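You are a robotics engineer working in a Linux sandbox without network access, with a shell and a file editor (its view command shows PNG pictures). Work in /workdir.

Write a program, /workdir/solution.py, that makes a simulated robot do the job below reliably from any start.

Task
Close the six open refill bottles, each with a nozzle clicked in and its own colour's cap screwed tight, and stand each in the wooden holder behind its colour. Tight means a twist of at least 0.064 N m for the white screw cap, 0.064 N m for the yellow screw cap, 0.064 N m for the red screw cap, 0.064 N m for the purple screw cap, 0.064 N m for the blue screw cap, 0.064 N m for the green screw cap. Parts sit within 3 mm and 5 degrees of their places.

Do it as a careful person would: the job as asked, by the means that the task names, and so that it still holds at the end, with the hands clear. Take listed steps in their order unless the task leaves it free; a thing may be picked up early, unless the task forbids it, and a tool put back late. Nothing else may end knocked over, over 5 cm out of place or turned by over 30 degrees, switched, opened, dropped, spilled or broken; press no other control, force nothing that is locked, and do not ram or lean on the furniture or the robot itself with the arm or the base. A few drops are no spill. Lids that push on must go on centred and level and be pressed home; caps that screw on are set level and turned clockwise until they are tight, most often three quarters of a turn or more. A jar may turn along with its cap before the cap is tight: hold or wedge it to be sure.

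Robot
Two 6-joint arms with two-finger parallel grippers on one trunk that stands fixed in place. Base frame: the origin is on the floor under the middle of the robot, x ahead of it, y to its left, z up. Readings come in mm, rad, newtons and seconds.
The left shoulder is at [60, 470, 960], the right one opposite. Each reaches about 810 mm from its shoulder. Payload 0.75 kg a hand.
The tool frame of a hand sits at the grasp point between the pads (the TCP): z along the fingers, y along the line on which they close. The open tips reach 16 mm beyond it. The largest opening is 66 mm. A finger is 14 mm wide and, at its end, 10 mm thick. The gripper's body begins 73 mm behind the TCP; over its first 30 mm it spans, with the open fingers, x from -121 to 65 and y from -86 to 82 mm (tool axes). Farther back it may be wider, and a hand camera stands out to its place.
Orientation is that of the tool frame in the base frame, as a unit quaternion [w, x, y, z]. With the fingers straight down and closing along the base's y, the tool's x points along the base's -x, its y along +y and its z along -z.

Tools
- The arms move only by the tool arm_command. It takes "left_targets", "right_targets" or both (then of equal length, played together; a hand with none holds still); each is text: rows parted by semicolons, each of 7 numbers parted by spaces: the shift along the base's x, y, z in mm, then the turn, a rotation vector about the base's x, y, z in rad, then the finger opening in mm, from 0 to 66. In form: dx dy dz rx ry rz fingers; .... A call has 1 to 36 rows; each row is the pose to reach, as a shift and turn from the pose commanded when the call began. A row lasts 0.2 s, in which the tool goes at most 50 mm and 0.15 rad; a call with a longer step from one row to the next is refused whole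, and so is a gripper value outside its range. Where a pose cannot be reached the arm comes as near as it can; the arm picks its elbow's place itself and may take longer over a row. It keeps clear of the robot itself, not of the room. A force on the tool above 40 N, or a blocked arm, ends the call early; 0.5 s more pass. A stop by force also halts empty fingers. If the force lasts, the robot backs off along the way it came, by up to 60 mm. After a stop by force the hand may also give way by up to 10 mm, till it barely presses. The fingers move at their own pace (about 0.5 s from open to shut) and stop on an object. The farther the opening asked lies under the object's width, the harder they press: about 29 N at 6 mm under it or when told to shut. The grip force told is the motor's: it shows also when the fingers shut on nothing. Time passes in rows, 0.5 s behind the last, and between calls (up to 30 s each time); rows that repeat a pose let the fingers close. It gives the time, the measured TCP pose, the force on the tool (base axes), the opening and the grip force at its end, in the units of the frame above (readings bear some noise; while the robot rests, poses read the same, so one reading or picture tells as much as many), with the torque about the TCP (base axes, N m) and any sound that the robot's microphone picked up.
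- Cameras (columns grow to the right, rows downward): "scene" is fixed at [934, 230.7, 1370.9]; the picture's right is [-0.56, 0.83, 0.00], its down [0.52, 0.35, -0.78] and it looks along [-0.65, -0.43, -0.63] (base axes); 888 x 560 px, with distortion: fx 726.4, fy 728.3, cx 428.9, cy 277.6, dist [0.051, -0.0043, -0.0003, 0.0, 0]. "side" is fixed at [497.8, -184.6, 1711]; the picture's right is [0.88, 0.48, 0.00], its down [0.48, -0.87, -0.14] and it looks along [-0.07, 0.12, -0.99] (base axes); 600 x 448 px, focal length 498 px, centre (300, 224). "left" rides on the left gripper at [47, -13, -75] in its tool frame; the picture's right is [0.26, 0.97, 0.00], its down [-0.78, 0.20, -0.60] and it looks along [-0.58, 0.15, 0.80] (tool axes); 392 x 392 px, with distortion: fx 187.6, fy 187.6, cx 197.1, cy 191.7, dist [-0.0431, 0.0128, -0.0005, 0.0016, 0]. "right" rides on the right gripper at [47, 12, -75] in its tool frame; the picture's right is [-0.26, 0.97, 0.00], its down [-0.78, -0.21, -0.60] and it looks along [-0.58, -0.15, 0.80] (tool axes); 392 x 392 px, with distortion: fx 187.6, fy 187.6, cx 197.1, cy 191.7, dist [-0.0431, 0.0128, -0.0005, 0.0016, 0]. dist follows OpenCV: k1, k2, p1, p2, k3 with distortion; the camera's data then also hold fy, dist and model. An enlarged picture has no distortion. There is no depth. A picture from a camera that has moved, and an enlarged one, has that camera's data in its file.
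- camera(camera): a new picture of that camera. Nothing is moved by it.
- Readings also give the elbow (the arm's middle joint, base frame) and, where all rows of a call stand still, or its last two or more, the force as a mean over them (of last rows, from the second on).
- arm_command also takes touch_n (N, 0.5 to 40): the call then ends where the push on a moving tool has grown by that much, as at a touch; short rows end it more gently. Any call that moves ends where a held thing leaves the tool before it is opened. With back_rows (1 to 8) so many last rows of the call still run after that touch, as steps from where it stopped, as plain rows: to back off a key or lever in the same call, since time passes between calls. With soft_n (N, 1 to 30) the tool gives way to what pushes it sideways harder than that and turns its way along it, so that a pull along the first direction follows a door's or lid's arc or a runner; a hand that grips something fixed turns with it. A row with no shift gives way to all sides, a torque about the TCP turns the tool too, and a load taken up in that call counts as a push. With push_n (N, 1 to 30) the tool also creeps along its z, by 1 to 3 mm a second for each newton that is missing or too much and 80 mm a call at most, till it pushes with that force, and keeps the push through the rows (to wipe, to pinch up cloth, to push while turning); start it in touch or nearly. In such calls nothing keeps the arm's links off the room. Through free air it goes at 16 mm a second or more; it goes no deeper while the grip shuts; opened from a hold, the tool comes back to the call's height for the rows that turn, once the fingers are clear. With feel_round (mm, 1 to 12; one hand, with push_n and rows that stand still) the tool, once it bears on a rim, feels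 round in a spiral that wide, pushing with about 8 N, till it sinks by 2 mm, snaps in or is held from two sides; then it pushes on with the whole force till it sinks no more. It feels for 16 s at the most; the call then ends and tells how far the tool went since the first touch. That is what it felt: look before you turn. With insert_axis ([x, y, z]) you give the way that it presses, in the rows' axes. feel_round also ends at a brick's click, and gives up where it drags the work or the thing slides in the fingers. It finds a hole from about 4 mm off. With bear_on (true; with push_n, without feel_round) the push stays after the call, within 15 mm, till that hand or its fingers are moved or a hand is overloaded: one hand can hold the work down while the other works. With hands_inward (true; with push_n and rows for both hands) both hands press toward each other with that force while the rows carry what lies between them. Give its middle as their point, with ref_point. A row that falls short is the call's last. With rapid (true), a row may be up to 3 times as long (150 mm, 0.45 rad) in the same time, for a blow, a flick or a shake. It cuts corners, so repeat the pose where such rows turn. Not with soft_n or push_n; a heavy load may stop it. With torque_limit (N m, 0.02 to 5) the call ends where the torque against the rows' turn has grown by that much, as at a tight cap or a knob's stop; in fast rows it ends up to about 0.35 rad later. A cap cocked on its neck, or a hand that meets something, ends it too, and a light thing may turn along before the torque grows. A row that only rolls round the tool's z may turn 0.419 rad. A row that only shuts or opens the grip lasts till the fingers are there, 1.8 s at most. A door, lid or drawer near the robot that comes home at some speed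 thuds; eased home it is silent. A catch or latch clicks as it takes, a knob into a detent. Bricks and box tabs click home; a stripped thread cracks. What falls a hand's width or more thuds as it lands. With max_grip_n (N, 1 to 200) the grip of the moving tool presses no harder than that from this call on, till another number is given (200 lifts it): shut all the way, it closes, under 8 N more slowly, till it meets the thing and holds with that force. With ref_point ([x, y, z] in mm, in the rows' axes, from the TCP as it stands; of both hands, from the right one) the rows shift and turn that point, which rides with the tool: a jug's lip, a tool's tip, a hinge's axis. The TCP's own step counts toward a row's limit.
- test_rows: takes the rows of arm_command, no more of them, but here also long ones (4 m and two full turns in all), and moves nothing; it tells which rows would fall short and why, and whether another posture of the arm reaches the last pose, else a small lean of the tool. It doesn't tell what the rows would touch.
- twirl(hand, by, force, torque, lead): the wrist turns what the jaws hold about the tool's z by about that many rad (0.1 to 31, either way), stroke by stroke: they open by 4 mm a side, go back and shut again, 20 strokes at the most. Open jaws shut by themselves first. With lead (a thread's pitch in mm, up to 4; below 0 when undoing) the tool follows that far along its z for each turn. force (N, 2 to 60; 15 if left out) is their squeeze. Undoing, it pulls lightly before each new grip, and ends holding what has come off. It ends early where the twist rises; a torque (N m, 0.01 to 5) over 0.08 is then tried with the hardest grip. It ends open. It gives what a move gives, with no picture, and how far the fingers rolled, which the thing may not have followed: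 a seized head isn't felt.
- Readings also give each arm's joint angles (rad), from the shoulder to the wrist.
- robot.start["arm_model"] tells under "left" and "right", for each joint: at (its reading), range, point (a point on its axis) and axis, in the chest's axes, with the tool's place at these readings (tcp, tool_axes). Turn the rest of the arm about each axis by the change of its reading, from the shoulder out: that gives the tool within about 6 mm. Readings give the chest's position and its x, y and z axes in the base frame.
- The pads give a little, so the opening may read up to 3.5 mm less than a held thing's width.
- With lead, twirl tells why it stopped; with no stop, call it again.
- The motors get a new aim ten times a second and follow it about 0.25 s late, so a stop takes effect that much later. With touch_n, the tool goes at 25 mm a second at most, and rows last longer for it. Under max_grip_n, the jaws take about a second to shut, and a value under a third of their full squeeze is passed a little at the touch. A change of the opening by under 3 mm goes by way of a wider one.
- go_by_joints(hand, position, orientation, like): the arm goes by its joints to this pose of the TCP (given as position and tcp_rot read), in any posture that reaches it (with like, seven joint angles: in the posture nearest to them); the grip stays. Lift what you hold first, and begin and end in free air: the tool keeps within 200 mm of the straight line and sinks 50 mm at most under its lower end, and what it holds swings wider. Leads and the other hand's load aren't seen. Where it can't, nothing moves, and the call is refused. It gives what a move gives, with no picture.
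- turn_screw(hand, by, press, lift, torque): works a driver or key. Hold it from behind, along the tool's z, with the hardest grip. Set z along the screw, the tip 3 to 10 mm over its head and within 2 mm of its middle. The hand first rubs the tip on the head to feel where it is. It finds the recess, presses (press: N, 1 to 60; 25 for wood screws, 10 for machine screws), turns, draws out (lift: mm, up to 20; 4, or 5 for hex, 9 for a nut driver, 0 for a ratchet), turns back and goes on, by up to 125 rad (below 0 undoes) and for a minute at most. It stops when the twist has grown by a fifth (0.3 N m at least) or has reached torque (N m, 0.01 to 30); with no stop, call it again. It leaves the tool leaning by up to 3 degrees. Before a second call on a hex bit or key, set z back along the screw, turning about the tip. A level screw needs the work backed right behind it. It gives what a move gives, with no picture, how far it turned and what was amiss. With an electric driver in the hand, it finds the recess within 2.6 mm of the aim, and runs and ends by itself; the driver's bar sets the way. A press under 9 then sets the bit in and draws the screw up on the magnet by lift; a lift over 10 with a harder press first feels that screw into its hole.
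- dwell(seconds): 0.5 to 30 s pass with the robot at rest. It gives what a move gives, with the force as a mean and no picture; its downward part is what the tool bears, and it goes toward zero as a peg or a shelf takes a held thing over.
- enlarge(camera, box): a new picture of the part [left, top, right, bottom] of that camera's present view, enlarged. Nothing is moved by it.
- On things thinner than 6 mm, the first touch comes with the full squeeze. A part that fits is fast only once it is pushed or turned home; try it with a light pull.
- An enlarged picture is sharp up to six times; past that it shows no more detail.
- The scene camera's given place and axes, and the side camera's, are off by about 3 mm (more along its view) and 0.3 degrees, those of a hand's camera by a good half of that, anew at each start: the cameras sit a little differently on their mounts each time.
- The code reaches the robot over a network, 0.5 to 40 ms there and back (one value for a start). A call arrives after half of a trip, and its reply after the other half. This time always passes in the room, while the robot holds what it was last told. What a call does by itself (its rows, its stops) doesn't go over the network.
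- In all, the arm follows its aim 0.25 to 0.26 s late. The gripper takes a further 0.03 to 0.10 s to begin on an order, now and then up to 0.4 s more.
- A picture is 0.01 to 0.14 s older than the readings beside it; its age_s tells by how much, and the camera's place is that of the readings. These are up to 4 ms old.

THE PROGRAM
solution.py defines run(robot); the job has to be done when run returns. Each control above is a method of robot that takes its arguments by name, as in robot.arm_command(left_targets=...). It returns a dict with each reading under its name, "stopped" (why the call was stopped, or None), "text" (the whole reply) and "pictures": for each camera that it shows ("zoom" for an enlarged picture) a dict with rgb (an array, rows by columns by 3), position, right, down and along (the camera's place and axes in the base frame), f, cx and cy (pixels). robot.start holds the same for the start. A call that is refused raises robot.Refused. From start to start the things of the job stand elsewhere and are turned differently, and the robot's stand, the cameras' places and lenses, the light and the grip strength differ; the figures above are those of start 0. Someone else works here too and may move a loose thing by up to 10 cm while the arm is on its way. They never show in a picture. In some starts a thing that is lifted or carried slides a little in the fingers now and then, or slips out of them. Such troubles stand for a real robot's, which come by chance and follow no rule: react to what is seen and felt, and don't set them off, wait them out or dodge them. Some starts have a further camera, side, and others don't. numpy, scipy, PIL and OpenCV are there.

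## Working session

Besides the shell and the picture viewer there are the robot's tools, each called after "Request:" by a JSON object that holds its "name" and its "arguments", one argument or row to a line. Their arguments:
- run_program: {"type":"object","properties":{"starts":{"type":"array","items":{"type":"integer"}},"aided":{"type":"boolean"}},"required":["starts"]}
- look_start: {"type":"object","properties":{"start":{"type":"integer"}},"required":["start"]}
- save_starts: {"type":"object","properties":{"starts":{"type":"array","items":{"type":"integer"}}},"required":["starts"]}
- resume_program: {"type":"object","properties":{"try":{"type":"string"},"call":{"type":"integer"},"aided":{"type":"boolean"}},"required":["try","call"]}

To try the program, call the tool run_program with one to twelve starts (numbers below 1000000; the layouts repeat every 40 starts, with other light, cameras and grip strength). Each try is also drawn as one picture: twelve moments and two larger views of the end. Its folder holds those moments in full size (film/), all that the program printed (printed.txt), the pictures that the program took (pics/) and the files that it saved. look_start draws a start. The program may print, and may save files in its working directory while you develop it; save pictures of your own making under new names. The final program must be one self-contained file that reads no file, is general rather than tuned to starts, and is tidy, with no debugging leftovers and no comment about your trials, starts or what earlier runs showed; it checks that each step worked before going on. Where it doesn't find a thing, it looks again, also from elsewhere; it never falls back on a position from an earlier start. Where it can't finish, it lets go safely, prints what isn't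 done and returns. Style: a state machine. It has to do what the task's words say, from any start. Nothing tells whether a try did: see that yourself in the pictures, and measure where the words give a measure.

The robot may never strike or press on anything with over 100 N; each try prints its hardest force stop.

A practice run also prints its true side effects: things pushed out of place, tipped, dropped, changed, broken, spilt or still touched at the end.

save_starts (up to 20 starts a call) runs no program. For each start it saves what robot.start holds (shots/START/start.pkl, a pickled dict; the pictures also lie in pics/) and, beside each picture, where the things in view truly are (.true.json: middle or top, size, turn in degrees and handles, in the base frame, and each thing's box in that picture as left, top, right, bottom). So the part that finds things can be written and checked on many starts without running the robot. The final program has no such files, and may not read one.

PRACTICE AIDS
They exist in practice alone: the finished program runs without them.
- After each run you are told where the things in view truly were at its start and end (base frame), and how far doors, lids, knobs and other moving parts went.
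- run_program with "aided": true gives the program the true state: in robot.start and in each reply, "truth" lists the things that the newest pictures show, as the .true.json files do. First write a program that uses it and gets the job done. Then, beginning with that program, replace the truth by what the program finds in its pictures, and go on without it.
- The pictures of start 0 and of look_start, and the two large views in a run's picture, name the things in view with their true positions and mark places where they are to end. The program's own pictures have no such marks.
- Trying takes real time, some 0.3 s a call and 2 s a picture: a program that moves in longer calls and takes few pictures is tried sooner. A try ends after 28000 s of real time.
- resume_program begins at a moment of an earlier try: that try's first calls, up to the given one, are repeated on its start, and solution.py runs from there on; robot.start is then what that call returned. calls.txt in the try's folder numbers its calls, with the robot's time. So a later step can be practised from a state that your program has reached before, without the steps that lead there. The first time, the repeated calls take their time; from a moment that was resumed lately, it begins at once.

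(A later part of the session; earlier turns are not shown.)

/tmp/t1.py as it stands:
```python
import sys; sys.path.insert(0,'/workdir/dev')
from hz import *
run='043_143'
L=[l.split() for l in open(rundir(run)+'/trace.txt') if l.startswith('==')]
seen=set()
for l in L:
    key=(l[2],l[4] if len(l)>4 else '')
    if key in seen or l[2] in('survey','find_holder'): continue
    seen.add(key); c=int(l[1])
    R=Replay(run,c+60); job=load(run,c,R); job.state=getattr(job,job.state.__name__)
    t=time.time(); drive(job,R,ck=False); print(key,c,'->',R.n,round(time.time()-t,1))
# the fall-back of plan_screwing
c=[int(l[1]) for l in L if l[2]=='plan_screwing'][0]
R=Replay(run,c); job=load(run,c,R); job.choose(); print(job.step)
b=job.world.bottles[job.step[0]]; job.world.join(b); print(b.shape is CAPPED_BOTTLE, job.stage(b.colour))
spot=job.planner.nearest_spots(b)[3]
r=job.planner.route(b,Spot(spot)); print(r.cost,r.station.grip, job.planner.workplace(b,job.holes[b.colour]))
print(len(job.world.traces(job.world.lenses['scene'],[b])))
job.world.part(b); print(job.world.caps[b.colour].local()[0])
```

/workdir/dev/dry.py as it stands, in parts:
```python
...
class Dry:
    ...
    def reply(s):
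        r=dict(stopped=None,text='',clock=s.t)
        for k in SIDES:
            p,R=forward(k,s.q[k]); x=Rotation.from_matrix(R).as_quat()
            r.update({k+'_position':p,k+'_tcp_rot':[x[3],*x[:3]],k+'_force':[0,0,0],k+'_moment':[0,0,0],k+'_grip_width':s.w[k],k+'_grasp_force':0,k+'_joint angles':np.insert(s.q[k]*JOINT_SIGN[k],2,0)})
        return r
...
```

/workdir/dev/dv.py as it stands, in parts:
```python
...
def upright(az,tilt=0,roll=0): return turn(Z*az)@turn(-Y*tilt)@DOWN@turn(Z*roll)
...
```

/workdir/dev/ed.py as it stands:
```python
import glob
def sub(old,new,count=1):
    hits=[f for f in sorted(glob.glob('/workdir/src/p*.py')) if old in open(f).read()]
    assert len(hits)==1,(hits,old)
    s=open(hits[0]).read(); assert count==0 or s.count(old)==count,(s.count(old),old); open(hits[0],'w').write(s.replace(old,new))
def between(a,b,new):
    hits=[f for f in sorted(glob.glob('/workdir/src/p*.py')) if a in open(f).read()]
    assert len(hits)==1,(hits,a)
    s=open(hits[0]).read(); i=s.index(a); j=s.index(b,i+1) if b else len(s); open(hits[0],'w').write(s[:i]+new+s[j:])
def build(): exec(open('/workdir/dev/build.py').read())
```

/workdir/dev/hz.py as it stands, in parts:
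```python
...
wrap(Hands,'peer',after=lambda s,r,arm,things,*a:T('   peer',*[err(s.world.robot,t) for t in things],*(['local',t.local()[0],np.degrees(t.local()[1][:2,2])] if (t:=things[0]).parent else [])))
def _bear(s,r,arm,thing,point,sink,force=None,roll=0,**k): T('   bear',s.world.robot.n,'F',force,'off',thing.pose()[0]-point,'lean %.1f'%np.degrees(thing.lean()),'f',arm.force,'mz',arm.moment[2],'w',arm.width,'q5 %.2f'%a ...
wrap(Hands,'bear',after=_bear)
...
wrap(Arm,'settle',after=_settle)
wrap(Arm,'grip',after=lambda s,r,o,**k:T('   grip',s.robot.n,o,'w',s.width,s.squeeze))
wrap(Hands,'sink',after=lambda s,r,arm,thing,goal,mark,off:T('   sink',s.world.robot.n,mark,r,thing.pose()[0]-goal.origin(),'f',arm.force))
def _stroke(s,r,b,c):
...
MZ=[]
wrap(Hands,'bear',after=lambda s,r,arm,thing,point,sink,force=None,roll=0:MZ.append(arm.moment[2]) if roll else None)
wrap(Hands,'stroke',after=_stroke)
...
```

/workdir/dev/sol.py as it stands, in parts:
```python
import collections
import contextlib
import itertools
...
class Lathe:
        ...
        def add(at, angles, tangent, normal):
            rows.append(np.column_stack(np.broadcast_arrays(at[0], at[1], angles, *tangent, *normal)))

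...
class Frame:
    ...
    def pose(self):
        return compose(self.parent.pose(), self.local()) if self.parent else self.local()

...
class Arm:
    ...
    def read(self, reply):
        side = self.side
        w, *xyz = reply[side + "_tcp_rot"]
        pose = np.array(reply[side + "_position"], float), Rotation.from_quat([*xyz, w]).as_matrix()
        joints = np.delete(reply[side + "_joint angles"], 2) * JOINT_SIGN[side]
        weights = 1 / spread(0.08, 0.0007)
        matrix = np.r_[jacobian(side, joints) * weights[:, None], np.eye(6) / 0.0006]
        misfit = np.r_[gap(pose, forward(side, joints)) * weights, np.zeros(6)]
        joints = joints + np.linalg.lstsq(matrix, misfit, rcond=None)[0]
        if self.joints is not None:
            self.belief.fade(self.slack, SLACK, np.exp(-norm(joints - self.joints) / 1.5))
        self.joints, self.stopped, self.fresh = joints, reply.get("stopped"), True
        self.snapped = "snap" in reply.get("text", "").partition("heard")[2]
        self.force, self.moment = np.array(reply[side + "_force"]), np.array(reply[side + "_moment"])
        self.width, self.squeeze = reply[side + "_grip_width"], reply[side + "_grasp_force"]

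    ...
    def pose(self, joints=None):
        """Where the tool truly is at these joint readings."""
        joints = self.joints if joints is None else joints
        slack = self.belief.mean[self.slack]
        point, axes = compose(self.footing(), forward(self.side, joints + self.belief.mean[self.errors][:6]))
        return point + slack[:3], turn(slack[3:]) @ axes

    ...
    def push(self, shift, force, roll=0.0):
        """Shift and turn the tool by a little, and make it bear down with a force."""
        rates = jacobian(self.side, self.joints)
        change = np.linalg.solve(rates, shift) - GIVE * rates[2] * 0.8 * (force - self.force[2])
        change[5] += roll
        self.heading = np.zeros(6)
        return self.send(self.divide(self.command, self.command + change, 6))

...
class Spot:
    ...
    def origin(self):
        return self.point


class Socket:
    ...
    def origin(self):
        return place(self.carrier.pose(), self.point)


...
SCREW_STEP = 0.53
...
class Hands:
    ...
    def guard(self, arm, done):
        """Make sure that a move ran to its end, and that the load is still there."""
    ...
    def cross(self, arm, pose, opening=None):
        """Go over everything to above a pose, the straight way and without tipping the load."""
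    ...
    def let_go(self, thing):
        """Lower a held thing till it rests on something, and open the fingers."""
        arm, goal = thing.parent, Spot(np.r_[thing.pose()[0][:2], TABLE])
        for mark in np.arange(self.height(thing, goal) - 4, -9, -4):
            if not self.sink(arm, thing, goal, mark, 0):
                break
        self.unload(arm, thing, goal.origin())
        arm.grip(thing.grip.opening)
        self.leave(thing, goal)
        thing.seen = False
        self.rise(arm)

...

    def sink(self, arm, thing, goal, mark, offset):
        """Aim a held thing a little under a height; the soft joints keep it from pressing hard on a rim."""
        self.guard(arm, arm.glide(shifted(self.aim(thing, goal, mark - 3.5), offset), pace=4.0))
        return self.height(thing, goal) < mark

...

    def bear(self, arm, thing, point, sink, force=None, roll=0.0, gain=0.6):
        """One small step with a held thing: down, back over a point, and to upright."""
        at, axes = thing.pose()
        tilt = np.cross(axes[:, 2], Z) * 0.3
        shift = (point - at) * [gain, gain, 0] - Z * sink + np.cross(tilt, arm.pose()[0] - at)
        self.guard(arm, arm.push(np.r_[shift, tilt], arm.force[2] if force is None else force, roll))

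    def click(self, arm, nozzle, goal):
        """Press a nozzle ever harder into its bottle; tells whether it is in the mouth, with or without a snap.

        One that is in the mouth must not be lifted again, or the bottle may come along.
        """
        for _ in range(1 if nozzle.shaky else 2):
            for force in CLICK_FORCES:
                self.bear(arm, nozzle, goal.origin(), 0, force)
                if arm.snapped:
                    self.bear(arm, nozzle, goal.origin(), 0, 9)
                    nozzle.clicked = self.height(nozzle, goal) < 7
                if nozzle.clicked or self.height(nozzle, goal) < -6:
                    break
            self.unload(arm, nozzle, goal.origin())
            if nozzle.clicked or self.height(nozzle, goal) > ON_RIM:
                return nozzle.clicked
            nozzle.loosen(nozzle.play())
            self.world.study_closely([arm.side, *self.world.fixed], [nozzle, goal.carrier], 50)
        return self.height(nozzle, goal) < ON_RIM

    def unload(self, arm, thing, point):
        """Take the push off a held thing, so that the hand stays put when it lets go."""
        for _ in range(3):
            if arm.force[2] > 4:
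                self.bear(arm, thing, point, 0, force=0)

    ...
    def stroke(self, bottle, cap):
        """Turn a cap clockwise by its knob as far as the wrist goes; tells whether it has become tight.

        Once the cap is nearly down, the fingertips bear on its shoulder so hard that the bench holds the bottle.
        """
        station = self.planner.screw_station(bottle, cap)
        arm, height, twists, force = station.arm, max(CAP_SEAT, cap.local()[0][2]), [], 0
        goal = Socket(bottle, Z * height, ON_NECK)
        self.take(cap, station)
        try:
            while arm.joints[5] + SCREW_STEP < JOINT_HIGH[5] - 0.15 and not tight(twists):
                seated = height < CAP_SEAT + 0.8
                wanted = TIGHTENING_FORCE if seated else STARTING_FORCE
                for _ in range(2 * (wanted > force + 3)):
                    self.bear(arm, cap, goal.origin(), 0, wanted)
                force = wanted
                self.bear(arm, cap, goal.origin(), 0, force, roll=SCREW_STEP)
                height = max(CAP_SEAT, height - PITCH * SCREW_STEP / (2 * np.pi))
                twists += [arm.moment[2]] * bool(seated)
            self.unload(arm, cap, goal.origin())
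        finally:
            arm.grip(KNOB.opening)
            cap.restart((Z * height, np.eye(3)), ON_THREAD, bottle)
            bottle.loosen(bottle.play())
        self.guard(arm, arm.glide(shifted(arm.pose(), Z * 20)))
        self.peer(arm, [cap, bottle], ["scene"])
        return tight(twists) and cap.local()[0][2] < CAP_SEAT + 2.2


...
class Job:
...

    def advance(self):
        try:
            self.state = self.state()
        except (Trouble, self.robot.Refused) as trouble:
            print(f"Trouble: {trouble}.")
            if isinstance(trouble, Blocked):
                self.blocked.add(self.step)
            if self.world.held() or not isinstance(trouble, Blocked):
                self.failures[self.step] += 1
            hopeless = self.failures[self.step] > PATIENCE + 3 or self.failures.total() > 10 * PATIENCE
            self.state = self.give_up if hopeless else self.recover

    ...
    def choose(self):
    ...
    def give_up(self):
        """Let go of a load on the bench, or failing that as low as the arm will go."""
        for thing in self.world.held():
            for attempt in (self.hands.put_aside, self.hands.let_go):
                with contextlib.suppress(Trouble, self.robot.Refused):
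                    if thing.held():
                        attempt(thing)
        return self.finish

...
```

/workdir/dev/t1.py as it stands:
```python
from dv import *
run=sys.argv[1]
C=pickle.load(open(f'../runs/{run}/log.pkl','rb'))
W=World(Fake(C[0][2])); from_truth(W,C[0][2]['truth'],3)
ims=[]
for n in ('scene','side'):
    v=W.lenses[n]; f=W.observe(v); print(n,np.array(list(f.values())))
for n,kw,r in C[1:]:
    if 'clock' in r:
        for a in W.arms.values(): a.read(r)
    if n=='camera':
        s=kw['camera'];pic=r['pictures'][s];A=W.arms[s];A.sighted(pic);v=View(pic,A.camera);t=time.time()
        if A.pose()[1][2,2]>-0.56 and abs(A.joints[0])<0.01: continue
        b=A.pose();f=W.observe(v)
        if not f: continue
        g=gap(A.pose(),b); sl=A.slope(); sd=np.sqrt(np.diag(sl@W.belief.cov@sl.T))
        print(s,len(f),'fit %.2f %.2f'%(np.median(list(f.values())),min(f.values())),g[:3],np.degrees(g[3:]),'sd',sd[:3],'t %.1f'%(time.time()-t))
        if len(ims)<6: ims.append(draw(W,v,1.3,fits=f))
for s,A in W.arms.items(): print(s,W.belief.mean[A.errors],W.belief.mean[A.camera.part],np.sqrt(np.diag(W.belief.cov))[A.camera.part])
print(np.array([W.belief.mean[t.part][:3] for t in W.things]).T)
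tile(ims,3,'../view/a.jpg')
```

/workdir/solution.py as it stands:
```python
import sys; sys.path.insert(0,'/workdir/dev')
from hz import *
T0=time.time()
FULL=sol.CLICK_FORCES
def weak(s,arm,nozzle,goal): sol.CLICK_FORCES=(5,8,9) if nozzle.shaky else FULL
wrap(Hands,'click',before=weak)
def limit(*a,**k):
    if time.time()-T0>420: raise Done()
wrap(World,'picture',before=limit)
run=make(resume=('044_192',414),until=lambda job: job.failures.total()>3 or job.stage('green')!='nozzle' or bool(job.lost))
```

```bash
cd /workdir; cut -c1-170 runs/048_start192/trace.txt | grep -v "settle" | tail -n +8 | head -110
```

```text
    pic 421 right f667 N99
   peer N:[4.3 -5.4 0.1]t98/98
    pic 423 right f562 N97
   peer N:[4.3 -5.4 0.1]t98/98
   grip 428 0 w 11.7 6.8
   grip 429 0 w 10.6 20.7
== 429 deliver ('green', 'nozzle') t=538 real=20 cpu=4
  put nozzle to green bottle [453. -48. 812.]
    pic 431 right f432 pC24~ N85
    pic 433 right f188 H56~ rB73 gB0~ bB0~ wB91~ N64
    pic 433 right f188 H56~ rB76 gB0~ bB0~ wB90~ N58
    pic 435 scene f2072 H87 rB56 yB10 gB79 bB87 pB5 wB88 yC79 gC90 bC77 wC73~ N40
    pic 435 scene f2072 H87 rB56 yB89 gB79 bB86 pB70 wB87 yC79 gC90 bC77 wC73~ N65
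    pic 439 right f327 H87~ rB78~ gB89 pB90~ N72
    pic 439 scene f3771 rB53~ yB88~ gB74 pB73 wB89 gC77 bC64 wC74~ N50
    pic 439 side f3693 H90~ gB77 pB70 wB82 N69~
   peer N:[4.8 -6.3 -0.1]t3/0 gB:[5.0 -6.0 0.0]t0/0 local [17.15  0.21 22.5 ] [-50.22  -0.23]
    pic 442 right f330 H90~ rB84~ gB89 pB91~ N73
    pic 442 scene f3771 rB52~ yB88~ gB74 pB76 wB89 gC73 bC66 wC75~ N46
   peer N:[4.7 -5.9 0.5]t3/1 gB:[5.0 -6.0 0.0]t0/0 local [17.14  0.22 22.5 ] [-50.34  -0.2 ]
   sink 443 6.9 True [0.69 0.5  6.76] f [-1.6 -4.1  3.4]
   bear 444 F 5 off [0.97 0.64 6.55] lean 0.4 f [-1.  -2.6  3.5] mz 0.02 w 10.6 q5 2.03
   bear 445 F 8 off [0.57 0.06 5.59] lean 0.3 f [0.8 0.2 5.9] mz 0.0 w 10.6 q5 2.03
   bear 446 F 9 off [-0.27 -0.51  3.53] lean 0.1 f [1.5 1.4 8.9] mz -0.05 w 10.6 q5 2.03
   bear 447 F 0 off [-0.54 -0.72  3.5 ] lean 0.2 f [-0.6 -2.3  2.9] mz 0.09 w 10.6 q5 2.03
    pic 450 right f368 H91~ rB65~ gB23 N76~
    pic 450 right f368 H90~ rB76~ gB81 N78~
    pic 450 scene f3774 rB53~ yB91~ gB73 pB74 wB88 gC69 bC54~ wC77~ N55~
    pic 450 scene f3774 rB53~ yB91~ gB74 pB74 wB88 gC69 bC54~ wC78~ N69~
    pic 450 side f3676 H90~ gB87~ pB65 wB75 N76~
   grip 451 30.0 w 29.9 0.0
    pic 454 right f540 H79~ gB94~ N93
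    pic 454 scene f3774 rB55~ yB89~ gB67 pB73 wB87 gC76 bC72 wC70~ N94
   peer N:[4.0 -6.1 -0.1]t3/2 local [ 0.09 -0.07 65.9 ] [ 2.08 -0.63]
PRINT Trouble: the nozzle in the green bottle has not clicked in.
== 454 recover ('green', 'nozzle') t=570 real=88 cpu=20
== 455 plan_nozzle ('green', 'nozzle') t=574 real=90 cpu=20
== 455 take ('green', 'nozzle') t=574 real=91 cpu=21
  take nozzle right at [452. -49. 816.] tilt 8 q [ 0.86  0.9   0.88 -0.14  1.34 -1.87] cost 0.2
    pic 457 right f188 H58 rB54 gB56 bB90~ pB54~ wB82 yC71 gC5~ bC89~ wC81 N58
    pic 459 scene f2079 H88 rB61 yB88 gB72 bB85 pB69 wB84 yC83 gC84 bC76 wC82~ N86
    pic 461 right f642 gB56 pB50~ bC86~ N69
   peer N:[4.0 -6.1 -0.1]t3/2 local [ 0.2  -0.14 65.88] [ 2.28 -0.82]
    pic 463 right f540 gB59 bC94~ wC55~ N73
   peer N:[4.0 -6.1 -0.1]t3/3 local [ 0.2  -0.15 65.88] [ 2.37 -0.89]
   grip 465 0 w 10.5 21.4
== 465 deliver ('green', 'nozzle') t=588 real=109 cpu=24
  put nozzle to green bottle [452. -49. 812.]
   bear 466 F 5 off [ 0.69 -0.39  3.55] lean 1.9 f [3.4 3.4 1.9] mz -0.01 w 10.5 q5 -1.87
   bear 467 F 8 off [ 0.31 -0.73  3.7 ] lean 1.5 f [2.7 3.8 2.3] mz -0.01 w 10.5 q5 -1.86
   bear 468 F 11 off [-1.26 -2.19  3.93] lean 1.0 f [-1.  -0.8  5.5] mz 0.01 w 10.5 q5 -1.85
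   bear 469 F 14 off [-2.12 -1.84  1.95] lean 0.8 f [-0.4 -0.3  6.5] mz -0.03 w 10.5 q5 -1.84
   ! 470 None ['heard: snap']
   bear 470 F 17 off [-0.87 -1.49  0.08] lean 0.9 f [-0.3 -0.2 12.8] mz 0.0 w 10.5 q5 -1.84
   bear 471 F 9 off [-0.52 -0.97 -0.34] lean 0.8 f [ 1.5  1.9 10.5] mz 0.0 w 10.5 q5 -1.84
   bear 472 F 0 off [-0.02 -0.47 -0.44] lean 0.7 f [-0.5 -0.7  6.1] mz -0.02 w 10.5 q5 -1.84
   bear 473 F 0 off [-0.05  0.25 -0.18] lean 0.4 f [-1.8 -2.2  0.5] mz 0.0 w 10.5 q5 -1.84
   grip 474 30.0 w 29.8 0.0
    pic 477 right f432 H95~ gB44 bC74~ wC78~
    pic 477 scene f3724 H87~ rB57~ yB97~ gB73 pB81 wB81 gC80 bC72 wC55~
   peer gB:[4.9 -5.8 0.1]t0/0
END 477 real=124 cpu=26
```

```bash
cd /workdir; cat > /tmp/e5.py <<'EOF'
import sys,re; sys.path.insert(0,'/workdir/dev')
from ed import *
between('''    def bear(self, arm, thing, point, sink''','''    def click(self''','''    def bear(self, arm, thing, point, force, roll=0.0):
        """One small step with a held thing: down with a force, back over a point, and to upright."""
        at, axes = thing.pose()
        tilt = np.cross(axes[:, 2], Z) * 0.3
        shift = (point - at) * [0.6, 0.6, 0] + np.cross(tilt, arm.pose()[0] - at)
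        self.guard(arm, arm.push(np.r_[shift, tilt], force, roll))

''')
sub('self.bear(arm, nozzle, goal.origin(), 0, force)','self.bear(arm, nozzle, goal.origin(), force)')
sub('self.bear(arm, nozzle, goal.origin(), 0, 9)','self.bear(arm, nozzle, goal.origin(), 9)')
sub('self.bear(arm, thing, point, 0, force=0)','self.bear(arm, thing, point, 0)')
sub('self.bear(arm, cap, goal.origin(), 0, wanted)','self.bear(arm, cap, goal.origin(), wanted)')
sub('self.bear(arm, cap, goal.origin(), 0, force, roll=SCREW_STEP)','self.bear(arm, cap, goal.origin(), force, SCREW_STEP)')
sub('def sink(self, arm, thing, goal, mark, offset):','def sink(self, arm, thing, goal, mark, offset=0):')
sub('self.sink(arm, thing, goal, mark, 0)','self.sink(arm, thing, goal, mark)',2)
sub('''        self.width, self.squeeze = reply[side + "_grip_width"], reply[side + "_grasp_force"]''','''        self.width = reply[side + "_grip_width"]''')
sub('''    def advance(self):
        try:
            self.state = self.state()
        except (Trouble, self.robot.Refused) as trouble:''','''    def faults(self):
        """What may end a state early: a step that fails, a sum that has no answer, or a refused call."""
        return Trouble, ValueError, self.robot.Refused

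    def advance(self):
        try:
            self.state = self.state()
        except self.faults() as trouble:''')
sub('contextlib.suppress(Trouble, self.robot.Refused)','contextlib.suppress(*self.faults())',2)
sub('''import collections
import contextlib''','''"""Close six refill bottles with nozzle and screw cap, and stand each in the holder behind its colour.

The arms are soft and their readings are off by millimetres, so the cameras lead: a Kalman filter fits the outlines
of the known shapes to each picture, and so learns where the things are and how far the arms and cameras are out.

The job is a state machine (class Job, at the end):

    find_holder -> survey -> choose -> plan_nozzle   -> take -> deliver -> choose
                                    -> plan_cap      -> take -> deliver -> choose
                                    -> plan_screwing -> screw           -> choose
                                    -> plan_shelving -> take -> deliver -> choose
                                    -> search (something is missing)    -> choose
                                    -> inspect -> choose -> finish

A step that fails its check leads to recover, and from there back to choose. Too many failures lead to give_up,
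which sets down what is held; finish parks the arms and prints what is not done.
"""

import collections
import contextlib''')
build()
s=open('/workdir/dev/hz.py').read()
s=s.replace("def _bear(s,r,arm,thing,point,sink,force=None,roll=0,**k)","def _bear(s,r,arm,thing,point,force,roll=0)")
s=s.replace("lambda s,r,arm,thing,point,sink,force=None,roll=0:MZ","lambda s,r,arm,thing,point,force,roll=0:MZ")
s=s.replace("'w',s.width,s.squeeze)","'w',s.width,s.robot.last.get(s.side+'_grasp_force'))")
s=s.replace("lambda s,r,arm,thing,goal,mark,off:","lambda s,r,arm,thing,goal,mark,off=0:")
open('/workdir/dev/hz.py','w').write(s)
EOF
python3 /tmp/e5.py; awk 'length>120' dev/sol.py; python3 -m pyflakes dev/sol.py 2>&1 | head; python3 - <<'EOF'
import re,collections,ast
s=open('/workdir/dev/sol.py').read(); t=ast.parse(s)
c=collections.Counter()
for n in ast.walk(t):
    if isinstance(n,ast.Name) and isinstance(n.ctx,ast.Load): c[n.id]+=1
    if isinstance(n,ast.Attribute) and isinstance(n.ctx,ast.Load): c[n.attr]+=1
d=set()
for n in ast.walk(t):
    if isinstance(n,(ast.FunctionDef,ast.ClassDef)): d.add(n.name)
    if isinstance(n,ast.Name) and isinstance(n.ctx,ast.Store): d.add(n.id)
    if isinstance(n,ast.Attribute) and isinstance(n.ctx,ast.Store): d.add(n.attr)
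    if isinstance(n,ast.arg): d.add(n.arg)
print('unused',[x for x in d if not c[x]])
for f in ast.walk(t):
    if isinstance(f,ast.FunctionDef):
        used={n.id for n in ast.walk(f) if isinstance(n,ast.Name) and isinstance(n.ctx,ast.Load)}
        un=[a.arg for a in f.args.args if a.arg not in used and a.arg!='self']+[n.id for n in ast.walk(f) if isinstance(n,ast.Name) and isinstance(n.ctx,ast.Store) and n.id not in used and n.id!='_']
        if un: print(f.name,un)
EOF
grep -n "open(\|truth\|pickle\|print(" dev/sol.py; python3 /tmp/t1.py 2>&1 | tail -16
```

```text
python3.13: No module named pyflakes
unused ['_', '__str__']
outline ['eye']
2152:            print(f"Trouble: {trouble}.")
2246:        print("The holder was not found.")
2300:        print(f"The {first} was not found.")
2446:                print(f"Not done: the {bottle} {STAGES[self.stage(colour)]}.")
('deliver', "'nozzle')") 53 -> 110 19.7
('plan_cap', "'cap')") 281 -> 343 13.7
('take', "'cap')") 281 -> 343 13.7
('deliver', "'cap')") 294 -> 355 7.4
('plan_screwing', "'screw')") 321 -> 382 6.4
('screw', "'screw')") 321 -> 382 6.5
('plan_shelving', "'shelve')") 401 -> 462 28.2
('take', "'shelve')") 401 -> 462 27.7
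('deliver', "'shelve')") 409 -> 471 27.0
('inspect', "'shelve')") 1222 -> 1230 1.2
('finish', "'shelve')") 1229 -> 1230 0.1
('yellow', 'screw')
True screw
2.587267006159795 Grip(low=27.0, depth=8.0, opening=44.0, width=26.5, slant=2.0) None
1
[ 0.    0.   61.19]
```

```bash
cd /workdir; cp dev/sol.py solution.py; cp dev/sol.py /tmp/sol_049.py; python3 -c "
import importlib.util as u; s=u.spec_from_file_location('s','/workdir/solution.py'); m=u.module_from_spec(s); s.loader.exec_module(m); print(m.run)"; head -22 solution.py
```

```text
<function run at 0x7f926d2f58a0>
"""Close six refill bottles with nozzle and screw cap, and stand each in the holder behind its colour.

The arms are soft and their readings are off by millimetres, so the cameras lead: a Kalman filter fits the outlines
of the known shapes to each picture, and so learns where the things are and how far the arms and cameras are out.

The job is a state machine (class Job, at the end):

    find_holder -> survey -> choose -> plan_nozzle   -> take -> deliver -> choose
                                    -> plan_cap      -> take -> deliver -> choose
                                    -> plan_screwing -> screw           -> choose
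                                    -> plan_shelving -> take -> deliver -> choose
                                    -> search (something is missing)    -> choose
                                    -> inspect -> choose -> finish

A step that fails its check leads to recover, and from there back to choose. Too many failures lead to give_up,
which sets down what is held; finish parks the arms and prints what is not done.
"""

import collections
import contextlib
import itertools
```

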